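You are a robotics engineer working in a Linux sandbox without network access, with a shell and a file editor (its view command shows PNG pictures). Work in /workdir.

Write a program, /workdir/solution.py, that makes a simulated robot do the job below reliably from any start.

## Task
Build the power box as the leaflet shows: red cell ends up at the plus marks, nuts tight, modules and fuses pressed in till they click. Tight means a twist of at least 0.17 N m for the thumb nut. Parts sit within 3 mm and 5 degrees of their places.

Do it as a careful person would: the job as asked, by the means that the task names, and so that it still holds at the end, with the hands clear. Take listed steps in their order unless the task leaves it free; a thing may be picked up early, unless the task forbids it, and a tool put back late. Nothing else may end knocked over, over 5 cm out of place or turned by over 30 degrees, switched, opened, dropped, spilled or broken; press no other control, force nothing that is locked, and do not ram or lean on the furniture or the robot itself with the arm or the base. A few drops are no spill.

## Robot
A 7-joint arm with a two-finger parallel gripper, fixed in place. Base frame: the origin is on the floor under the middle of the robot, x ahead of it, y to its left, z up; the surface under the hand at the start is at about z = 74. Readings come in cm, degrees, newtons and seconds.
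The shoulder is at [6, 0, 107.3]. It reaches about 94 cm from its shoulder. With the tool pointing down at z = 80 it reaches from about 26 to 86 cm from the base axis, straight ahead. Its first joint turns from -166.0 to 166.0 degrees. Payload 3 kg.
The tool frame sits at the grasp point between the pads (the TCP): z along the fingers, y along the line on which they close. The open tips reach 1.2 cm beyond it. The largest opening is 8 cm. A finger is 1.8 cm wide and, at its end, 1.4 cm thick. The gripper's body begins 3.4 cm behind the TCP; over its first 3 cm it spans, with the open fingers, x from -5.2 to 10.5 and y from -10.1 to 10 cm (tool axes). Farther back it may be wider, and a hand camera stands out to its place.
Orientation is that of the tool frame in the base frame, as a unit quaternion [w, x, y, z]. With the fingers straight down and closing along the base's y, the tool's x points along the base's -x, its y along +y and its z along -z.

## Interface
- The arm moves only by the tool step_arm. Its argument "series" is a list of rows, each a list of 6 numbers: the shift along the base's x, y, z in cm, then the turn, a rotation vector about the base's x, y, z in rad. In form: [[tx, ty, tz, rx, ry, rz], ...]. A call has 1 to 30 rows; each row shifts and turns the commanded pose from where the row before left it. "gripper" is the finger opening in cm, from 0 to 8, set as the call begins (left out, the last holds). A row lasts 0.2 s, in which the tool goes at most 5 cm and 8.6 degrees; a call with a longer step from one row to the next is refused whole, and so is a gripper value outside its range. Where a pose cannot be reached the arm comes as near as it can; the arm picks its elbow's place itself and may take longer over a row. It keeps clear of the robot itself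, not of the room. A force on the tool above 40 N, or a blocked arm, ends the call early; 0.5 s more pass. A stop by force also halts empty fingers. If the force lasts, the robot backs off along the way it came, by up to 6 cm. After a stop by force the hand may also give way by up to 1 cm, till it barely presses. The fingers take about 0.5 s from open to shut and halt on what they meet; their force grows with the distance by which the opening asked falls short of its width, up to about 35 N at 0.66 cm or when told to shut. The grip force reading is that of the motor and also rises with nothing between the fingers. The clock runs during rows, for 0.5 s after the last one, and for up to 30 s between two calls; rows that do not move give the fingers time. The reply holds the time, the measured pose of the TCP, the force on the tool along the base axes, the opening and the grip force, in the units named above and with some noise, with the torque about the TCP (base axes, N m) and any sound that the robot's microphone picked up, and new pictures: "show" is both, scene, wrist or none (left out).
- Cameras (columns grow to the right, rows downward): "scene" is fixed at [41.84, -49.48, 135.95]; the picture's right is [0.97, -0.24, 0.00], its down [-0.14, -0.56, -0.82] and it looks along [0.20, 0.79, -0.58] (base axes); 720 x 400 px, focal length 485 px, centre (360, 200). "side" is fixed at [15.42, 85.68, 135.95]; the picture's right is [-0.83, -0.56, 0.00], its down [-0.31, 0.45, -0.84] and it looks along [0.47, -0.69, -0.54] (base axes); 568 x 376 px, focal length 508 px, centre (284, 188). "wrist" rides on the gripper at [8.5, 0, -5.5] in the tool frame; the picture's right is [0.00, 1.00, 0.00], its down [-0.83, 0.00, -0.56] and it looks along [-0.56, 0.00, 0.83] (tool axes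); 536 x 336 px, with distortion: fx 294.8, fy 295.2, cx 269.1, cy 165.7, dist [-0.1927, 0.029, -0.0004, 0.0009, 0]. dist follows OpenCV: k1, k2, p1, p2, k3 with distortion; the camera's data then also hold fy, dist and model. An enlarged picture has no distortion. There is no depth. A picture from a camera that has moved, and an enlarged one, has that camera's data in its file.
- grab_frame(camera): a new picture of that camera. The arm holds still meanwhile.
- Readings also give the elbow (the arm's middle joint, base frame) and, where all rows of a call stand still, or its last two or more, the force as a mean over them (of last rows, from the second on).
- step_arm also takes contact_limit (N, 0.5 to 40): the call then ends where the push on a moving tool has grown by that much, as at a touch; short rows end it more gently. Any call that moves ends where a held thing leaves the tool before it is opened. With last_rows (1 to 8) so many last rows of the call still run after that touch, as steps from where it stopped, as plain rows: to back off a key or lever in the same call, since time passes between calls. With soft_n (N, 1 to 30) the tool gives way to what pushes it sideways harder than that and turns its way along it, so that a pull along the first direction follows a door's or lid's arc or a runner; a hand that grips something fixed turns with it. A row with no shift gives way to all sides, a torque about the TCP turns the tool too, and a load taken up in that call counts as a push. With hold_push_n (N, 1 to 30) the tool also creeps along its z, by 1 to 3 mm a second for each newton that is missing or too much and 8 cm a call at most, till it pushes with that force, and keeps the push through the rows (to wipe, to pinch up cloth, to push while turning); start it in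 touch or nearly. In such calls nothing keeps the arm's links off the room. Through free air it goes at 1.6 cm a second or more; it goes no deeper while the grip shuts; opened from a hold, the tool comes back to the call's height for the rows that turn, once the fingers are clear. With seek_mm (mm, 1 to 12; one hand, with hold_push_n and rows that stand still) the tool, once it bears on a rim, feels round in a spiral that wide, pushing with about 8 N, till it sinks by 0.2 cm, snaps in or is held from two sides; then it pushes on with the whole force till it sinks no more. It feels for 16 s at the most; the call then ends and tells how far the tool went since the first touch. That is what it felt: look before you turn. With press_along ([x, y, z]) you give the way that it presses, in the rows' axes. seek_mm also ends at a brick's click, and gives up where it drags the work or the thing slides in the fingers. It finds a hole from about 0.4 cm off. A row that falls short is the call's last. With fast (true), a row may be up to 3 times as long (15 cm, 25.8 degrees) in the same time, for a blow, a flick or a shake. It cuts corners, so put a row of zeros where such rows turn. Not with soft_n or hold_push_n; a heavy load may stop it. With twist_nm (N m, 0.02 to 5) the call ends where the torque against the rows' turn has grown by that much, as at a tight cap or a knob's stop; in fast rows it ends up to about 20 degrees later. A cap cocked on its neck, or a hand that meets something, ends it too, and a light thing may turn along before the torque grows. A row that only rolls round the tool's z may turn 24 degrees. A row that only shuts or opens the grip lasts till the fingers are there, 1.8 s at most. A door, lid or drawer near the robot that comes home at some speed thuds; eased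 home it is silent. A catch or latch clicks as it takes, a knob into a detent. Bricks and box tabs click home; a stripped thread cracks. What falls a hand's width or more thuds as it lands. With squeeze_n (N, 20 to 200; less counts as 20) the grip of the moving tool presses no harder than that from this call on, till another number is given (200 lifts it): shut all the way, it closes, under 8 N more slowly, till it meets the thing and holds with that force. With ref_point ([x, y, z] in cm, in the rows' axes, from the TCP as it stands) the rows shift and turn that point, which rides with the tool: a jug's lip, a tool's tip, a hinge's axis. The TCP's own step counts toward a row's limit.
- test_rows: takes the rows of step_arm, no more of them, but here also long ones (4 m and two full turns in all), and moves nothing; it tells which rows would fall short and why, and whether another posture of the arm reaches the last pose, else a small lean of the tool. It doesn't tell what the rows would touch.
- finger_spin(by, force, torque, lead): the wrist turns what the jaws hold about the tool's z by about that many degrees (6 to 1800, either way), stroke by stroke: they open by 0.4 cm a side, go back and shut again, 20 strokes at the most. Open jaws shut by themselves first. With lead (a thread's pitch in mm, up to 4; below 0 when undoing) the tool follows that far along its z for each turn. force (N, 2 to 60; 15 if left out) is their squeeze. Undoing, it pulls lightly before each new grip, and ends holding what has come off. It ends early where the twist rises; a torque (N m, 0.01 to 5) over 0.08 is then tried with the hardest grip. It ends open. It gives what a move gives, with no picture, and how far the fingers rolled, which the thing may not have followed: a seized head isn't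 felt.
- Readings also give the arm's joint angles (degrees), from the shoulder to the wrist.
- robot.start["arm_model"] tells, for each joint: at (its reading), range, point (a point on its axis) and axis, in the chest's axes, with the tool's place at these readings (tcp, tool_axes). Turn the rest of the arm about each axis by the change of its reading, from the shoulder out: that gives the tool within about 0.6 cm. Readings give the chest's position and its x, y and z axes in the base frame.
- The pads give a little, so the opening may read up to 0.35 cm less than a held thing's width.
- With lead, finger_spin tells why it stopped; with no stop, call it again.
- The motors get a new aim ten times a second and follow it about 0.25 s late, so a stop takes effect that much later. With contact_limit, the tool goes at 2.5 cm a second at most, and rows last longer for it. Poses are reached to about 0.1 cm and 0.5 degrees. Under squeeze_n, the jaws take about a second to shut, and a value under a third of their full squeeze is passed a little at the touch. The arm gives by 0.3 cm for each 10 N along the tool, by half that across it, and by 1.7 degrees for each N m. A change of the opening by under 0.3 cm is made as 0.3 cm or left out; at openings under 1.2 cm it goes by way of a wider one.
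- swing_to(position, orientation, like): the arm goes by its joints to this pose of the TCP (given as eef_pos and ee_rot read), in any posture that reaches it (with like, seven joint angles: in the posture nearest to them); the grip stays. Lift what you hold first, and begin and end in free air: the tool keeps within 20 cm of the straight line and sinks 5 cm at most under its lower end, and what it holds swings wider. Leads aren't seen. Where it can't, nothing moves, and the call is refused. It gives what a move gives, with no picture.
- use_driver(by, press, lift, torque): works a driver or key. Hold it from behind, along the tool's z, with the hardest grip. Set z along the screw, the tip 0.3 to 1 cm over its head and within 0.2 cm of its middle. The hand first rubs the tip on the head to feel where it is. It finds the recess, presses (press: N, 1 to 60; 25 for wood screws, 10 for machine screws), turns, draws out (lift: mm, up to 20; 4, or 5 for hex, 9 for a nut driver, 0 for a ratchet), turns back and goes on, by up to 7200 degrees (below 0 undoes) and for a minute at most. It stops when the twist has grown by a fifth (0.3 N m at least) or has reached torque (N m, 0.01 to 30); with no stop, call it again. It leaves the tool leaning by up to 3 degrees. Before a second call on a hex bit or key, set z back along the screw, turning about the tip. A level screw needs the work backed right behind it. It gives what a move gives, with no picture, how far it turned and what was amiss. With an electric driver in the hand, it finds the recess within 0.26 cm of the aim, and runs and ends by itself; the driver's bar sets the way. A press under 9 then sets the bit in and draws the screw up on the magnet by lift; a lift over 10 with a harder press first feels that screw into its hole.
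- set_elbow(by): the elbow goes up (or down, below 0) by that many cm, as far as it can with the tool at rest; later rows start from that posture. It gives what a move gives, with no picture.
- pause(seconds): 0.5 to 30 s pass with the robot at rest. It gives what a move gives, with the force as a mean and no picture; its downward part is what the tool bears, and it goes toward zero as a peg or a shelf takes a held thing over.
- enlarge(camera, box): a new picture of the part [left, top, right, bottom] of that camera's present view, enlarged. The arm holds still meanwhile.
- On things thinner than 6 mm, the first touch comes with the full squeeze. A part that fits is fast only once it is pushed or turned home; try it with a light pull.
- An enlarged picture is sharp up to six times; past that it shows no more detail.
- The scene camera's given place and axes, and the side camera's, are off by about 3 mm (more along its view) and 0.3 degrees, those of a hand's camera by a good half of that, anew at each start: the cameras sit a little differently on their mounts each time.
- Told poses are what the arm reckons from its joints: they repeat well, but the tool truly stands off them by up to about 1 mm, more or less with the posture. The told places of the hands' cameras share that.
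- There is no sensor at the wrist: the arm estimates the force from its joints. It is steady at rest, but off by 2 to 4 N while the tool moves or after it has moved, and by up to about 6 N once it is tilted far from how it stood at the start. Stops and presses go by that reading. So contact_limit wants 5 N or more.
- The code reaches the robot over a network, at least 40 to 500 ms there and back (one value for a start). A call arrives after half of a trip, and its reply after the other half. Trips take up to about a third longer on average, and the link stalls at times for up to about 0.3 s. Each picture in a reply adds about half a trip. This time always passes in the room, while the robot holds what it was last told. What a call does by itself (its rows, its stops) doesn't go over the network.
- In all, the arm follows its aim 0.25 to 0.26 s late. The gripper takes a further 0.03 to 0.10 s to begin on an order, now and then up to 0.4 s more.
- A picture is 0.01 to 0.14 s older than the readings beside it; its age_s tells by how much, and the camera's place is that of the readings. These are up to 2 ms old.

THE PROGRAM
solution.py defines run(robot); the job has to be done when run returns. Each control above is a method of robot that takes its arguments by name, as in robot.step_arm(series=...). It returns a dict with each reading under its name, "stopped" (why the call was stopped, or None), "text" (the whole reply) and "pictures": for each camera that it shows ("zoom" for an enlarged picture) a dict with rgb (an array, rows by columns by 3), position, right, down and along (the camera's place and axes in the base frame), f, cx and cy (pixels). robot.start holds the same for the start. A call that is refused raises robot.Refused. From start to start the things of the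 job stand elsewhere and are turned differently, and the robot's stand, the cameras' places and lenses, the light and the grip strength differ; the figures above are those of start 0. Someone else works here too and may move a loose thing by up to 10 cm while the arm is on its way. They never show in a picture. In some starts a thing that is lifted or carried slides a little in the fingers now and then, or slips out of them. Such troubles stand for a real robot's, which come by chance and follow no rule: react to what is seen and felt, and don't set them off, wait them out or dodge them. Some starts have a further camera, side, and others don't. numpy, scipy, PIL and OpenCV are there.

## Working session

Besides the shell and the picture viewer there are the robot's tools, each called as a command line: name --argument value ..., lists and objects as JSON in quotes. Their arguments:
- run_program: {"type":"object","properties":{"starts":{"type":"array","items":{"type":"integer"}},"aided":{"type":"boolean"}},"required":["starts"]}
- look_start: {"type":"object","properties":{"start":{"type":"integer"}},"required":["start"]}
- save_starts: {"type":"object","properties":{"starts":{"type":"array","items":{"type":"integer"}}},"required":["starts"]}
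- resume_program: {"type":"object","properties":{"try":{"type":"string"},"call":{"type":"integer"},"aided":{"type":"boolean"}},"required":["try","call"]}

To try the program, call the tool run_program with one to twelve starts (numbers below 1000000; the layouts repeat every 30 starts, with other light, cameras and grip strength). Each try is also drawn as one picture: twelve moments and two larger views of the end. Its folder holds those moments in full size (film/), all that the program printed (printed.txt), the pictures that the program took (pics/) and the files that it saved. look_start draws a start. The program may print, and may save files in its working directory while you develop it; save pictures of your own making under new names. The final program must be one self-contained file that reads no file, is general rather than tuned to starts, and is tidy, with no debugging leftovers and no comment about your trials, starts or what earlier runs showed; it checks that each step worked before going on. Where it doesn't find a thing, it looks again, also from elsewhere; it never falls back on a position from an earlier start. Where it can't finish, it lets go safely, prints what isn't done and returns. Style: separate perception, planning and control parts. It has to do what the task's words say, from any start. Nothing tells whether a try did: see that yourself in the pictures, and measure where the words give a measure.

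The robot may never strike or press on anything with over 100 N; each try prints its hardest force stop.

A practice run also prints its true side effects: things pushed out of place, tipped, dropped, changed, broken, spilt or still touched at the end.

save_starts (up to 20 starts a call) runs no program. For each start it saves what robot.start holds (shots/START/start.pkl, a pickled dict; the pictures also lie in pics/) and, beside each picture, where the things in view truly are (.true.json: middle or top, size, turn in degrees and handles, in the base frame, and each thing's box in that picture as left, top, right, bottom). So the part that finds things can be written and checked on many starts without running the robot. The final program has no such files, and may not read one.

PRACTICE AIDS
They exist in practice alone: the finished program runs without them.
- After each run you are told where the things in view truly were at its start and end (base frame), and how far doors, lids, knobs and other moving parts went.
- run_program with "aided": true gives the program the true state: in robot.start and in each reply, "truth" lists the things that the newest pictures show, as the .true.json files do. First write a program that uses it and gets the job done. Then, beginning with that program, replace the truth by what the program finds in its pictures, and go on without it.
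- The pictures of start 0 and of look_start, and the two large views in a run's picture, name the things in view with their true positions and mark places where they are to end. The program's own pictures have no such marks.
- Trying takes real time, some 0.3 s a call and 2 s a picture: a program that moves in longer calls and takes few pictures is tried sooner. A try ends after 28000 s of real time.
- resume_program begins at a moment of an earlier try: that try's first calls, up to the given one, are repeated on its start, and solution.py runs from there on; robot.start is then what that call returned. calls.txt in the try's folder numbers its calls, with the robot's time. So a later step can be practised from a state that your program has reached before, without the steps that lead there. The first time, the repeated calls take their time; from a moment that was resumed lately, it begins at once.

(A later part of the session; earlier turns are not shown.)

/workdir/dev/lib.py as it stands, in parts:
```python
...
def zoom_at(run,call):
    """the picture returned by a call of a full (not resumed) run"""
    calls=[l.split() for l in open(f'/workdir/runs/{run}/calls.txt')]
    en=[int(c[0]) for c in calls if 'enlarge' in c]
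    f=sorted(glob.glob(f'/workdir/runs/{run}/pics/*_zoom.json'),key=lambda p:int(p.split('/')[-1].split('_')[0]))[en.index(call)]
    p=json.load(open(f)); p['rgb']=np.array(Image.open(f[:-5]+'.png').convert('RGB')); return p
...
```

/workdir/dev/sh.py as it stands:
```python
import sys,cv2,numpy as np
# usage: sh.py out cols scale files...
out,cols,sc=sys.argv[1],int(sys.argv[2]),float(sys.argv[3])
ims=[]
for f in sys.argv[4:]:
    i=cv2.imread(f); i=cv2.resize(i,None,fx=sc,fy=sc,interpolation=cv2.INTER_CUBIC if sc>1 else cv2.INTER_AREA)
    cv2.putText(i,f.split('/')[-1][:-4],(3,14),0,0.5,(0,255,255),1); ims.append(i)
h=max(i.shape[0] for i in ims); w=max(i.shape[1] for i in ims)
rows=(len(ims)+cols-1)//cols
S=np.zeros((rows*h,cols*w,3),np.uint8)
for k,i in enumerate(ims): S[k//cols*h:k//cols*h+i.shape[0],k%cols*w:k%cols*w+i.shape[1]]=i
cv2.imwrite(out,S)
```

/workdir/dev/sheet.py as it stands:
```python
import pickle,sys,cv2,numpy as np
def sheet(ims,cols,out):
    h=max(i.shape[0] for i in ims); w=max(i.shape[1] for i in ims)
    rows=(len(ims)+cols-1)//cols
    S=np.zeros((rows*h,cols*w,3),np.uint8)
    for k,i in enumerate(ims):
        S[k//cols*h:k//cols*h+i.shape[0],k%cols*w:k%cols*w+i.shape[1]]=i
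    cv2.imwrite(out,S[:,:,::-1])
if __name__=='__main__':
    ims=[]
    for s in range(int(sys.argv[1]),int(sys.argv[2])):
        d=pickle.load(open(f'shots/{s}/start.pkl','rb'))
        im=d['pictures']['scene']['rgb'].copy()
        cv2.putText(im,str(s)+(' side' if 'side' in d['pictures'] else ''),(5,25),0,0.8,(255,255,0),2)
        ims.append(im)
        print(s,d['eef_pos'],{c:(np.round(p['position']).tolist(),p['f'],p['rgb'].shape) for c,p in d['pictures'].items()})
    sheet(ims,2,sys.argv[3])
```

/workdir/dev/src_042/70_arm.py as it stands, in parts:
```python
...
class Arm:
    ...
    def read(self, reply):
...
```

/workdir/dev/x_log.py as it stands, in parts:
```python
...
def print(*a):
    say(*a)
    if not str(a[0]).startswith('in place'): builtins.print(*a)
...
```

```bash
cd /workdir && echo 721; grep -B12 -A22 -m1 "met something above" runs/044_start721/log.txt | cut -c1-200; echo 523; grep -B8 -A16 -m1 "has slid" runs/044_start523/log.txt | cut -c1-200
```

```text
721
[442 1167s]     tight [-0.09, 0.0, 0.06] [0.0, -0.0, -0.0] sup 1.0 true-est [0.09, -0.03, -0.06] tilt 0/0 dyaw -1
[442 1167s]    case [0.01, -0.02, -0.15] sup 1.0 true-est [-0.05, 0.05, -0.01] tilt 0/0 dyaw 0
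[443 1170s]  ease_in True calls 1 [-0.0, 0.0, -0.01] [-0.2, -0.1, 5.6]
[454 1188s]    ! heard: snap
[455 1189s]  press -0.01 clicks 1
[455 1189s] in place: the green fuse
[459 1192s]  scene + [('yellow fuse', [70.0, -7.0, 76.0])] - []
[459 1192s] PLAN yellow fuse [70.2, -7.0, 77.9] stage [59.0, -5.0] yaw 6>-225 pitch 6>-48 w 0.9 open 2.9 level 7 true-est [0.14, -0.06, -1.84] tilt 0/180 dyaw 1
[462 1201s]  hover corr [0.0, 0.0] [] true-est [0.14, -0.06, -1.84] tilt 0/180 dyaw 1
[465 1206s]  gap 0.82 [1.4, -0.2, -0.2]
[468 1213s]  hold: nominal true-est [0.13, -0.05, 1.89] tilt 54/126 dyaw 0
[468 1213s]     tight [-0.05, 0.0, 0.04] [0.1, -0.1, -0.0] sup 0.48 true-est [0.17, -0.05, 1.85] tilt 54/126 dyaw 0
[471 1217s] setback: the yellow fuse met something above the table
[478 1242s]  hold: nominal true-est [0.07, 0.03, 1.79] tilt 0/180 dyaw 1
[478 1242s]     tight [0.04, 0.01, 0.03] [0.0, 0.0, 0.0] sup 0.64 true-est [0.03, 0.02, 1.76] tilt 0/180 dyaw 1
[478 1242s]     slid [0.07, 0.01, 0.52] [-0.0, 1.0, -0.1] sup 1.0 true-est [0.0, 0.02, 1.27] tilt 0/179 dyaw 1
[481 1245s] setback: the yellow fuse met something above the table
[488 1267s]  hold: nominal true-est [0.06, -0.04, 1.28] tilt 1/180 dyaw 0
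[488 1267s]     tight [-0.01, -0.01, 0.01] [-0.0, -0.1, 0.1] sup 1.0 true-est [0.06, -0.03, 1.27] tilt 1/180 dyaw 0
[491 1271s] setback: the yellow fuse met something above the table
[498 1293s]  hold: nominal true-est [0.08, -0.06, 1.3] tilt 0/180 dyaw 0
[498 1293s]     tight [0.02, -0.01, -0.01] [-0.1, 0.0, -0.0] sup 0.99 true-est [0.06, -0.05, 1.31] tilt 0/180 dyaw 0
[501 1296s] setback: the yellow fuse met something above the table
[508 1321s]  hold: nominal true-est [0.04, 0.03, 1.27] tilt 0/180 dyaw 0
[508 1321s]     tight [-0.02, 0.01, 0.06] [-0.0, 0.0, 0.2] sup 1.0 true-est [0.05, 0.03, 1.21] tilt 0/180 dyaw 0
[511 1324s] setback: the yellow fuse met something above the table
[513 1326s]  release: tool-goal [0.12, 0.08, 1.16, 0.01, -0.19, -0.01] [1.4, -0.2, 1.3]
[517 1332s]  scene + [('yellow fuse', [58.0, 14.0, 76.0])] - []
[518 1332s]  scene + [] - [('yellow fuse', [70.0, -7.0, 76.0])]
[518 1332s] setback: the yellow fuse is not where it was
[521 1336s] PLAN yellow fuse [58.2, 14.1, 75.7] HOME yaw 20>9 pitch 18>18 w 0.9 open 2.9 level 9 true-est [0.04, 0.01, -0.04] tilt 0/0 dyaw 1
[524 1345s]  hover corr [0.08, 0.37] [np.float64(1.0)] true-est [0.11, 0.05, -0.04] tilt 0/0 dyaw 0
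[527 1350s]  gap 0.82 [0.6, 0.9, 1.0]
[529 1352s]  hold: nominal true-est [-0.07, -0.04, 0.11] tilt 1/0 dyaw 0
[529 1352s]     tight [0.0, -0.01, 0.02] [-0.1, 0.0, 0.0] sup 0.77 true-est [-0.07, -0.03, 0.09] tilt 1/0 dyaw 0
523
[434 1101s]  hold: nominal true-est [-0.0, 0.03, 0.21] tilt 0/0 dyaw 0
[434 1101s]     tight [0.02, 0.01, 0.06] [-0.0, 0.5, 0.1] sup 0.9 true-est [-0.03, 0.02, 0.15] tilt 0/0 dyaw 0
[436 1105s]  release: tool-goal [0.02, 0.03, 0.0, 0.2, 0.14, -0.09] [-2.8, -0.3, -1.5]
[443 1112s] PLAN yellow fuse [72.0, -6.0, 75.8] HOME yaw -75>0 pitch -6>-6 w 2.9 open 4.9 level 9 true-est [-0.03, 0.13, -0.05] tilt 0/0 dyaw 0
[446 1121s]  hover corr [0.1, 0.46] [np.float64(1.0)] true-est [0.0, 0.03, -0.05] tilt 0/0 dyaw -0
[449 1126s]  gap 2.83 [2.4, 1.5, 1.5]
[451 1130s]  hold: nominal true-est [-0.04, 0.08, -0.0] tilt 1/0 dyaw -0
[451 1130s]     tight [-0.01, -0.01, -0.0] [-0.0, 0.0, -0.0] sup 0.0 true-est [-0.03, 0.08, -0.0] tilt 1/0 dyaw -0
[451 1130s] setback: the yellow fuse has slid in the fingers
[458 1150s]  hold: nominal true-est [0.0, 0.04, 0.09] tilt 0/0 dyaw 0
[458 1150s]     tight [-0.13, -0.05, 0.13] [-0.2, -0.4, 0.1] sup 0.99 true-est [0.13, 0.09, -0.04] tilt 0/1 dyaw 0
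[460 1155s]  release: tool-goal [-0.02, -0.07, -0.13, 0.13, -0.53, 0.26] [1.7, 1.3, 1.7]
[467 1163s] PLAN yellow fuse [52.0, 30.0, 75.8] HOME yaw -0>0 pitch -6>-6 w 2.9 open 4.9 level 17 true-est [-0.12, 0.14, -0.05] tilt 0/0 dyaw 1
[470 1171s]  hover corr [0.1, 0.61] [np.float64(1.0)] true-est [-0.02, 0.1, -0.05] tilt 0/0 dyaw 1
[473 1176s]  gap 2.83 [1.4, 0.4, 0.3]
[476 1184s]  hold: nominal true-est [-0.0, 0.11, 0.05] tilt 0/0 dyaw -0
[476 1184s]     tight [-0.03, 0.0, -0.0] [0.0, 0.0, 0.0] sup 0.17 true-est [0.03, 0.1, 0.05] tilt 0/0 dyaw -0
[476 1184s] setback: the yellow fuse has slid in the fingers
[483 1204s]  hold: nominal true-est [0.01, 0.11, 0.06] tilt 1/0 dyaw -1
[483 1204s]     tight [-0.03, 0.01, 0.03] [-0.0, 0.1, 0.1] sup 0.99 true-est [0.05, 0.11, 0.03] tilt 1/0 dyaw -0
[485 1208s]  release: tool-goal [0.0, 0.05, -0.07, -0.14, 0.4, 0.05] [0.1, 0.0, 2.7]
[492 1216s] PLAN green fuse [70.1, -16.0, 74.5] stage [70.0, -18.0] yaw -84>-90 pitch 30>-60 w 2.9 open 4.9 level 5 true-est [-0.1, 0.08, -0.1] tilt 90/90 dyaw 0
[495 1224s]  hover corr [0.11, 0.69] [np.float64(0.89)] true-est [-0.01, -0.01, -0.1] tilt 90/90 dyaw 0
[498 1230s]  gap 2.79 [1.5, 1.3, 0.8]
[500 1233s]  hold: nominal true-est [0.09, 0.02, 0.13] tilt 1/0 dyaw 0
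```

```bash
cd /workdir && sed -n 86,104p runs/044_start786/log.txt | cut -c1-230; ls runs/044_start786 | grep -E "v01[678]"; grep -B3 "has slid" runs/044_start678/log.txt | cut -c1-160; grep -A8 "PLAN yellow fuse.*HOME" runs/044_start523/log.txt | grep -E "PLAN|tight" | cut -c1-160; ls runs/044_start721 | grep -E "04[56]"
```

```text
[167 324s] PLAN thumb nut [57.2, 23.3, 74.9] HOME yaw 0>-6 pitch -0>-0 w 2.45 open 4.45 level 14 true-est [0.14, -0.12, -0.14] tilt 0/0 dyaw 0
[170 332s]  hover corr [0.03, 0.0] [np.float64(1.0)] true-est [0.15, -0.1, -0.14] tilt 0/0 dyaw 0
[173 338s]  gap 2.33 [0.5, 0.0, 2.4]
[175 342s]  hold: nominal true-est [-0.1, -0.16, 0.03] tilt 0/0 dyaw 0
[175 342s]     tight [0.03, 0.01, 0.03] [0.0, -0.2, -0.0] sup 0.92 true-est [-0.13, -0.17, -0.0] tilt 0/0 dyaw 0
[175 342s]    case [-0.12, -0.01, -0.1] sup 0.99 true-est [0.11, -0.19, -0.06] tilt 0/0 dyaw 0
[176 344s]  ease_in True calls 1 [0.04, -0.03, -0.01] [-0.9, -0.4, 1.1]
[177 364s]    ! fingers rolled: 90.0
[177 364s]    ! stopped: the grip shut on nothing
[177 364s]  spin 0.0 ['fingers rolled: 90.0', 'stopped: the grip shut on nothing'] [77.99, 17.98, 87.51] [0.5, -0.3, 1.6]
[178 384s]    ! fingers rolled: 180.0
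[178 384s]    ! stopped: the grip shut on nothing
[178 384s]  spin 0.0 ['fingers rolled: 180.0', 'stopped: the grip shut on nothing'] [77.92, 17.79, 87.25] [-1.7, 2.2, 2.9]
[180 385s]    case [0.08, -0.05, 0.06] sup 0.95 true-est [0.03, -0.14, -0.06] tilt 0/0 dyaw 0
[183 387s]    case [-0.02, 0.03, 0.09] sup 1.0 true-est [0.05, -0.17, -0.06] tilt 0/0 dyaw 0
[185 391s]    case [-0.05, 0.07, -0.22] sup 0.89 true-est [0.1, -0.23, -0.06] tilt 0/0 dyaw 0
[185 391s] setback: a thumb nut is not in its place
[217 447s]  scene + [] - [('green fuse', [58.0, -20.0, 75.0])]
[217 447s]        green fuse [58.2, -18.5, 74.5] 0 sup 0.48
v0163_seated.jpg
v0175_hold.jpg
[324 956s]  gap 2.81 [-0.1, 0.5, 0.6]
[327 964s]  hold: nominal true-est [-0.11, 0.0, 0.13] tilt 1/0 dyaw -0
[327 964s]     tight [0.0, 0.01, 0.02] [0.0, -0.0, 0.0] sup 0.17 true-est [-0.11, -0.0, 0.11] tilt 1/0 dyaw -0
[327 964s] setback: the yellow fuse has slid in the fingers
--
[349 1011s]  gap 2.81 [0.5, -0.2, 1.2]
[352 1017s]  hold: nominal true-est [-0.15, 0.0, 0.01] tilt 0/0 dyaw -1
[352 1017s]     tight [-0.04, -0.0, -0.0] [-0.0, 0.0, -0.0] sup 0.17 true-est [-0.11, 0.01, 0.01] tilt 0/0 dyaw -1
[352 1017s] setback: the yellow fuse has slid in the fingers
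[443 1112s] PLAN yellow fuse [72.0, -6.0, 75.8] HOME yaw -75>0 pitch -6>-6 w 2.9 open 4.9 level 9 true-est [-0.03, 0.13, -0.05] tilt 0/0 dyaw 0
[451 1130s]     tight [-0.01, -0.01, -0.0] [-0.0, 0.0, -0.0] sup 0.0 true-est [-0.03, 0.08, -0.0] tilt 1/0 dyaw -0
[458 1150s]     tight [-0.13, -0.05, 0.13] [-0.2, -0.4, 0.1] sup 0.99 true-est [0.13, 0.09, -0.04] tilt 0/1 dyaw 0
[467 1163s] PLAN yellow fuse [52.0, 30.0, 75.8] HOME yaw -0>0 pitch -6>-6 w 2.9 open 4.9 level 17 true-est [-0.12, 0.14, -0.05] tilt 0/0 dyaw 1
[476 1184s]     tight [-0.03, 0.0, -0.0] [0.0, 0.0, 0.0] sup 0.17 true-est [0.03, 0.1, 0.05] tilt 0/0 dyaw -0
[483 1204s]     tight [-0.03, 0.01, 0.03] [-0.0, 0.1, 0.1] sup 0.99 true-est [0.05, 0.11, 0.03] tilt 1/0 dyaw -0
[534 1292s] PLAN yellow fuse [58.0, 32.0, 75.8] HOME yaw 45>0 pitch -6>-6 w 2.9 open 4.9 level 16 true-est [-0.06, 0.09, -0.05] tilt 0/0 dyaw -0
[543 1313s]     tight [0.05, -0.02, 0.02] [-0.0, -0.1, -0.0] sup 0.81 true-est [-0.06, 0.15, 0.04] tilt 0/0 dyaw -0
hold0468.pkl
state0455.pkl
upd0458.pkl
upd0459.pkl
upd0462.pkl
v0459_scene.jpg
v0468_hold.jpg
```

```bash
cd /workdir && cat > /tmp/t.py <<'EOF'
exec(open('/workdir/dev/lib.py').read())
for c in (180,183,185): Image.fromarray(zoom_at('044_start786',c)['rgb']).save(f'/tmp/z786_{c}.png')
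EOF
python3 /tmp/t.py; python3 dev/sh.py view/a.png 3 1 runs/044_start786/v0175_hold.jpg /tmp/z786_180.png /tmp/z786_183.png runs/044_start523/v0451_hold.jpg runs/044_start523/v0543_hold.jpg runs/044_start678/v0327_hold.jpg runs/044_start721/v0459_scene.jpg runs/044_start721/v0468_hold.jpg runs/044_start786/v0238_hold.jpg; sed -n 173,181p runs/044_start786/calls.txt
```

```text
173 337.8 s step_arm
174 341.7 s step_arm
175 341.8 s enlarge
176 343.8 s step_arm
177 363.8 s finger_spin
178 383.8 s finger_spin
179 384.8 s step_arm
180 385.0 s enlarge
181 386.1 s step_arm
```

View /workdir/view/a.png

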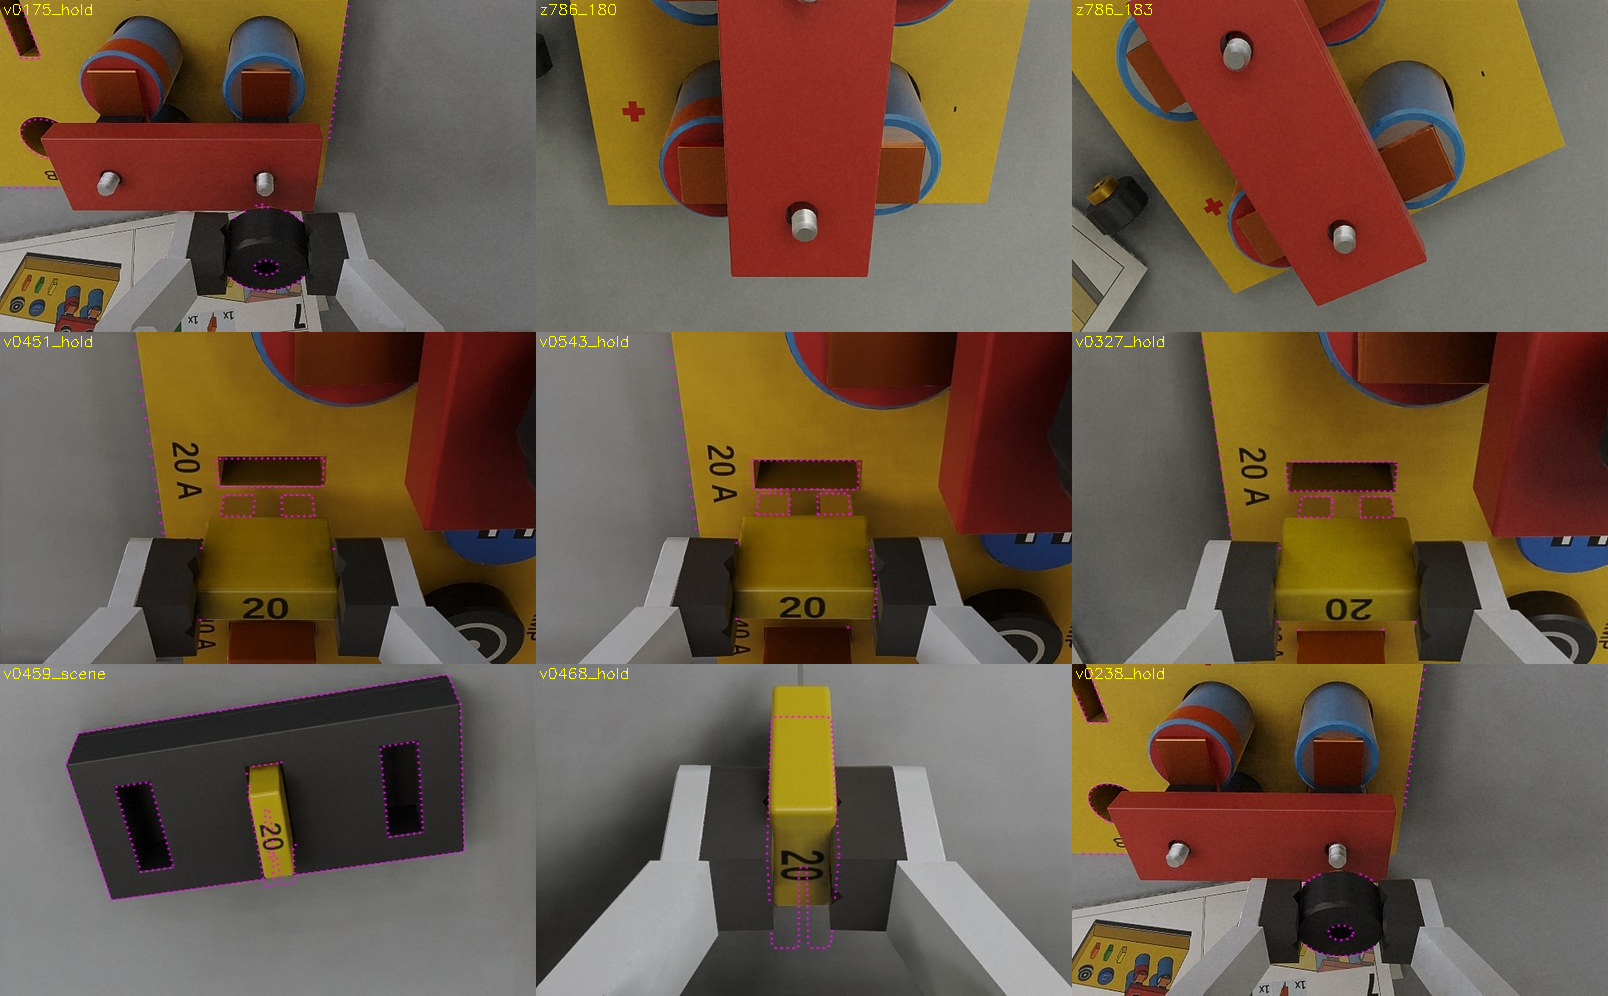

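```bash
cd /workdir && grep -n "POST_TOP\|NUT_HEIGHT\|PLATE_HEIGHT\|LINK_HEIGHT\|WELL_FLOOR =" src/20_models.py; grep -n "def nut_solids" -A8 src/20_models.py; cat > solution.py <<'EOF'
import numpy as np
def show(tag,r):
    T=[t for t in r.get('truth') or [] if t['name'] in('thumb nut','power box case')]
    print(tag,r['eef_pos'],r['ft_force'],r['finger_gap'],[(t['name'][:5],t['centre'],t['tilt']) for t in T],[l for l in r['text'].splitlines() if l.startswith(('fingers r','stopped','heard'))])
def look(robot,tag):
    r=robot.enlarge(camera='wrist',box=[160,150,380,290]); show(tag,r)
def run(robot):
    print(robot.start['text'][:700])
    look(robot,'start')
    for k in range(3):
        r=robot.finger_spin(by=90,force=15,torque=0.35,lead=1.0); show('spin',r); look(robot,'after')
EOF
```

```text
22:WELL_FLOOR = 1.5
23:POST_TOP = 11.55
30:CELL_LENGTH, LINK_HEIGHT, PLATE_HEIGHT, NUT_HEIGHT = 7.0, 1.3, 1.0, 1.7
95:    return solids + [drum(0.33, (DECK, POST_TOP), "unknown", at=(x, 0), sides=12) for x in POST_X]
107:            block(span(1.72), span(2.8), (0.25, LINK_HEIGHT), "black", 0.04),
108:            disc(0.38, LINK_HEIGHT, "black hole"), disc(0.38, 0.0, "red hole", -1)]
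113:             for x in (-2.8, 2.8) for level, layer in ((PLATE_HEIGHT, 1), (0.0, -1))]
114:    return [block(span(9.6), span(3.6), (0.0, PLATE_HEIGHT), "red", 0.04)] + holes
118:    return [drum(0.72, (0.0, 0.5), "brass"), drum(1.24, (0.5, NUT_HEIGHT), "black", (0.1, 0.1)),
119:            disc(0.34, NUT_HEIGHT, "black hole"), disc(0.34, 0.0, "black hole", -1)]
117:def nut_solids():
118-    return [drum(0.72, (0.0, 0.5), "brass"), drum(1.24, (0.5, NUT_HEIGHT), "black", (0.1, 0.1)),
119-            disc(0.34, NUT_HEIGHT, "black hole"), disc(0.34, 0.0, "black hole", -1)]
120-
121-
122-def module_solids(colour):
123-    return [drum(1.4, (0.0, MODULE_STEM), "black", (0.1, 0.0)),
124-            drum(1.803, (MODULE_STEM, MODULE_HEIGHT), colour, (0.0, 0.12))]
125-
```

resume_program --try "044_start786" --call 176 --aided true

```text
start 786: the program crashed; ended at 344 s after 1 calls; force stops 0; side effects: pb nut0 is still touched; picture: runs/045_start786/film.png
truly, at the start (base frame, cm): power box case middle [76.6, 9.3, 79.8], turned -96.0 degrees; battery cell middle [70.3, 31.5, 77.5], turned -5.0 degrees; battery cell middle [80.1, 30.5, 77.5], turned -97.0 degrees; battery cell middle [65.5, 38.4, 75.6], turned -96.0 degrees; battery cell middle [72.1, 26.3, 77.5], turned -10.0 degrees; copper link middle [57.0, 0.2, 74.6], turned -55.0 degrees; copper link middle [60.7, 30.8, 74.6], turned -15.0 degrees; clamp plate middle [60.8, 11.0, 74.5], turned 76.0 degrees; thumb nut middle [57.3, 23.2, 74.8], turned 86.0 degrees; thumb nut middle [52.3, 11.4, 74.8], turned 53.0 degrees; yellow fuse middle [51.7, -11.4, 74.4], turned -114.0 degrees; green fuse middle [58.1, -20.5, 74.4], turned 92.0 degrees; orange fuse middle [59.4, -9.1, 74.4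], turned 168.0 degrees; usb module middle [75.0, -9.8, 76.0], turned 115.0 degrees; lamp module middle [84.1, -9.8, 76.0], turned 134.0 degrees; fuse holder middle [68.0, -13.5, 75.1], turned -90.0 degrees
truly, at the end (base frame, cm): power box case middle [76.6, 9.3, 79.8], turned -96.0 degrees; battery cell middle [79.2, 12.1, 79.0], turned -26.0 degrees; battery cell middle [79.8, 17.6, 79.0], turned -103.0 degrees; battery cell middle [74.7, 12.6, 79.0], turned 98.0 degrees; battery cell middle [75.3, 18.1, 79.0], turned -16.0 degrees; copper link middle [77.6, 17.9, 83.1], turned -97.0 degrees; copper link middle [76.9, 12.3, 83.1], turned -96.0 degrees; clamp plate middle [77.3, 15.1, 84.3], turned 84.0 degrees; thumb nut middle [77.5, 17.9, 86.2], turned 81.0 degrees; thumb nut middle [52.3, 11.4, 74.8], turned 53.0 degrees; yellow fuse middle [51.7, -11.4, 74.4], turned -114.0 degrees; green fuse middle [58.1, -20.5, 74.4], turned 92.0 degrees; orange fuse middle [59.4, -9.1, 74.4], turned 168.0 degrees; usb module middle [75.0, -9.8, 76.0], turned 115.0 degrees; lamp module middle [84.1, -9.8, 76.0], turned 134.0 degrees; power box leaflet middle [101.5, -0.1, 87.3], turned -82.0 degrees
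time: 343.8
eef_pos: [77.39, 18.0, 86.98]
ee_rot: [-0.001, 0.053, 0.999, 0.0]
ft_force: [-0.9, -0.4, 1.1]
torque: [-0.09, -0.15, 0.1]
finger_gap: 2.33
gripper_force: 35.3
joint angles: [15.7, 46.8, -2.2, 78.2, 2.0, 55.2, 19.2]
elbow: [33.71, 7.48, 122.89]
joints allow a turn about the tool's z of: [110.0, -250.0]
chest position: [0.01, 0.01, 107.29]
chest axes: [[1.0, 0.0, 0.0], [0.0, 1.0, 0.0], [0.0, 0.0, 1.0]]
stopped in row 6: the force on the tool changed by as much as was asked; the commanded pose now lies on the row's line, as far along as the tool got
Traceback (most recent call last):
  File "solution.py", line 9, in run
    look(robot,'start')
    ~~~~^^^^^^^^^^^^^^^
  File "solution.py", line 6, in look
    r=robot.enlarge(camera='wrist',box=[160,150,380,290]); show(tag,r)
                                                           ~~~~^^^^^^^
  File "solution.py", line 4, in show
    print(tag,r['eef_pos'],r['ft_force'],r['finger_gap'],[(t['name'][:5],t['centre'],t['tilt']) for t in T],[l for l in r['text'].splitlines() if l.startswith(('fingers r','stopped','heard'))])
              ~^^^^^^^^^^^
KeyError: 'eef_pos'
```

```bash
cd /workdir && sed -i "s/r\['eef_pos'\],r\['ft_force'\],r\['finger_gap'\]/r.get('eef_pos'),r.get('ee_rot'),r.get('ft_force'),r.get('finger_gap')/; s/    print(robot.start\['text'\]\[:700\])/    show('s',robot.start)/" solution.py && cat solution.py
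```

```text
import numpy as np
def show(tag,r):
    T=[t for t in r.get('truth') or [] if t['name'] in('thumb nut','power box case')]
    print(tag,r.get('eef_pos'),r.get('ee_rot'),r.get('ft_force'),r.get('finger_gap'),[(t['name'][:5],t['centre'],t['tilt']) for t in T],[l for l in r['text'].splitlines() if l.startswith(('fingers r','stopped','heard'))])
def look(robot,tag):
    r=robot.enlarge(camera='wrist',box=[160,150,380,290]); show(tag,r)
def run(robot):
    show('s',robot.start)
    look(robot,'start')
    for k in range(3):
        r=robot.finger_spin(by=90,force=15,torque=0.35,lead=1.0); show('spin',r); look(robot,'after')
```

resume_program --try "044_start786" --call 176 --aided true

```text
start 786: the program ran to its end; ended at 387 s after 7 calls; force stops 0; side effects: none; picture: runs/046_start786/film.png
truly, at the start (base frame, cm): power box case middle [76.6, 9.3, 79.8], turned -96.0 degrees; battery cell middle [70.3, 31.5, 77.5], turned -5.0 degrees; battery cell middle [80.1, 30.5, 77.5], turned -97.0 degrees; battery cell middle [65.5, 38.4, 75.6], turned -96.0 degrees; battery cell middle [72.1, 26.3, 77.5], turned -10.0 degrees; copper link middle [57.0, 0.2, 74.6], turned -55.0 degrees; copper link middle [60.7, 30.8, 74.6], turned -15.0 degrees; clamp plate middle [60.8, 11.0, 74.5], turned 76.0 degrees; thumb nut middle [57.3, 23.2, 74.8], turned 86.0 degrees; thumb nut middle [52.3, 11.4, 74.8], turned 53.0 degrees; yellow fuse middle [51.7, -11.4, 74.4], turned -114.0 degrees; green fuse middle [58.1, -20.5, 74.4], turned 92.0 degrees; orange fuse middle [59.4, -9.1, 74.4], turned 168.0 degrees; usb module middle [75.0, -9.8, 76.0], turned 115.0 degrees; lamp module middle [84.1, -9.8, 76.0], turned 134.0 degrees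; fuse holder middle [68.0, -13.5, 75.1], turned -90.0 degrees
truly, at the end (base frame, cm): power box case middle [76.5, 9.3, 79.8], turned -96.0 degrees; battery cell middle [79.2, 12.1, 79.0], turned -26.0 degrees; battery cell middle [79.8, 17.7, 79.0], turned -103.0 degrees; battery cell middle [74.6, 12.6, 79.0], turned 99.0 degrees; battery cell middle [75.2, 18.1, 79.0], turned -16.0 degrees; copper link middle [77.5, 17.9, 83.1], turned -97.0 degrees; copper link middle [76.8, 12.4, 83.1], turned -96.0 degrees; clamp plate middle [77.2, 15.1, 84.3], turned 84.0 degrees; thumb nut middle [77.5, 17.9, 86.2], turned 172.0 degrees; thumb nut middle [52.3, 11.4, 74.8], turned 53.0 degrees; yellow fuse middle [51.7, -11.4, 74.4], turned -114.0 degrees; green fuse middle [58.1, -20.5, 74.4], turned 92.0 degrees; orange fuse middle [59.4, -9.1, 74.4], turned 168.0 degrees; usb module middle [75.0, -9.8, 76.0], turned 115.0 degrees; lamp module middle [84.1, -9.8, 76.0], turned 134.0 degrees; power box leaflet middle [101.5, -0.1, 87.3], turned -82.0 degrees
s [77.39, 18.0, 86.98] [-0.001, 0.053, 0.999, 0.0] [-0.9, -0.4, 1.1] 2.33 [('power', [76.6, 9.3, 79.8], 0), ('thumb', [77.5, 17.9, 86.2], 0), ('thumb', [52.3, 11.4, 74.8], 0)] ["stopped in row 6: the force on the tool changed by as much as was asked; the commanded pose now lies on the row's line, as far along as the tool got"]
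start None None None None [('power', [76.6, 9.3, 79.8], 0), ('thumb', [77.5, 17.9, 86.2], 0), ('thumb', [52.3, 11.4, 74.8], 0)] []
spin [77.42, 18.12, 87.13] [-0.001, 0.745, 0.667, -0.001] [1.6, 1.1, 2.6] 3.66 [('power', [76.6, 9.3, 79.8], 0), ('thumb', [77.5, 17.9, 86.2], 0), ('thumb', [52.3, 11.4, 74.8], 0)] ['fingers rolled: 90.0']
after None None None None [('power', [76.6, 9.3, 79.8], 0), ('thumb', [77.5, 17.9, 86.2], 0), ('thumb', [52.3, 11.4, 74.8], 0)] []
spin [77.46, 18.0, 87.16] [-0.001, 0.548, 0.837, -0.003] [0.8, 0.8, 0.2] 3.69 [('power', [76.5, 9.3, 79.8], 0), ('thumb', [77.5, 17.9, 86.2], 0), ('thumb', [52.3, 11.4, 74.8], 0)] ['fingers rolled: 90.0']
after None None None None [('power', [76.5, 9.3, 79.8], 0), ('thumb', [77.5, 17.9, 86.2], 0), ('thumb', [52.3, 11.4, 74.8], 0)] []
spin [77.44, 17.99, 87.12] [-0.001, 0.746, 0.666, -0.003] [0.7, 0.8, 2.1] 3.63 [('power', [76.5, 9.3, 79.8], 0), ('thumb', [77.5, 17.9, 86.2], 0), ('thumb', [52.3, 11.4, 74.8], 0)] ['fingers rolled: 90.0']
after None None None None [('power', [76.5, 9.3, 79.8], 0), ('thumb', [77.5, 17.9, 86.2], 0), ('thumb', [52.3, 11.4, 74.8], 0)] []
```

```bash
cd /workdir && ls && ls src dev && wc -l src/*.py && cat dev/build.sh
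```

```text
dev
pics
runs
shots
solution.py
src
start0
view
dev:
base.py
brief.sh
build.sh
caseP.pkl
caseP2.pkl
dims.py
dims_case.py
dims_case2.py
dims_case3.py
dims_pad.py
dims_parts.py
ed.py
handgrid.py
lib.py
mount0.pkl
rep.py
sh.py
sheet.py
src_036
src_042
t_base.py
t_cal.py
t_cal2.py
t_case.py
t_det.py
t_fam.py
t_far.py
t_flip.py
t_hold.py
t_hold2.py
t_hold3.py
t_logs.py
t_odd.py
t_plan.py
t_refit.py
t_strat.py
t_upd.py
truth.py
x_1.py
x_exp.py
x_fuse.py
x_log.py
x_log_036.py
x_survey.py
x_t0.py

src:
10_geometry.py
20_models.py
30_vision.py
35_calibration.py
40_finding.py
45_scene.py
47_checks.py
50_kinematics.py
55_room.py
60_transfers.py
65_steps.py
70_arm.py
75_lookout.py
80_hand.py
90_job.py
   157 src/10_geometry.py
   224 src/20_models.py
   188 src/30_vision.py
    27 src/35_calibration.py
   198 src/40_finding.py
   265 src/45_scene.py
    42 src/47_checks.py
    87 src/50_kinematics.py
    76 src/55_room.py
   241 src/60_transfers.py
   229 src/65_steps.py
   105 src/70_arm.py
   115 src/75_lookout.py
   288 src/80_hand.py
   114 src/90_job.py
  2356 total
#!/bin/bash
# build.sh [extra files]: src/*.py (+ extras) -> solution.py
cd /workdir
python3 - "$@" <<'PY'
import sys,glob,ast
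parts=[open(f).read().strip('\n') for f in sorted(glob.glob('src/*.py'))+sys.argv[1:]]
s='\n\n\n'.join(parts)+'\n'
ast.parse(s); open('solution.py','w').write(s)
PY
```

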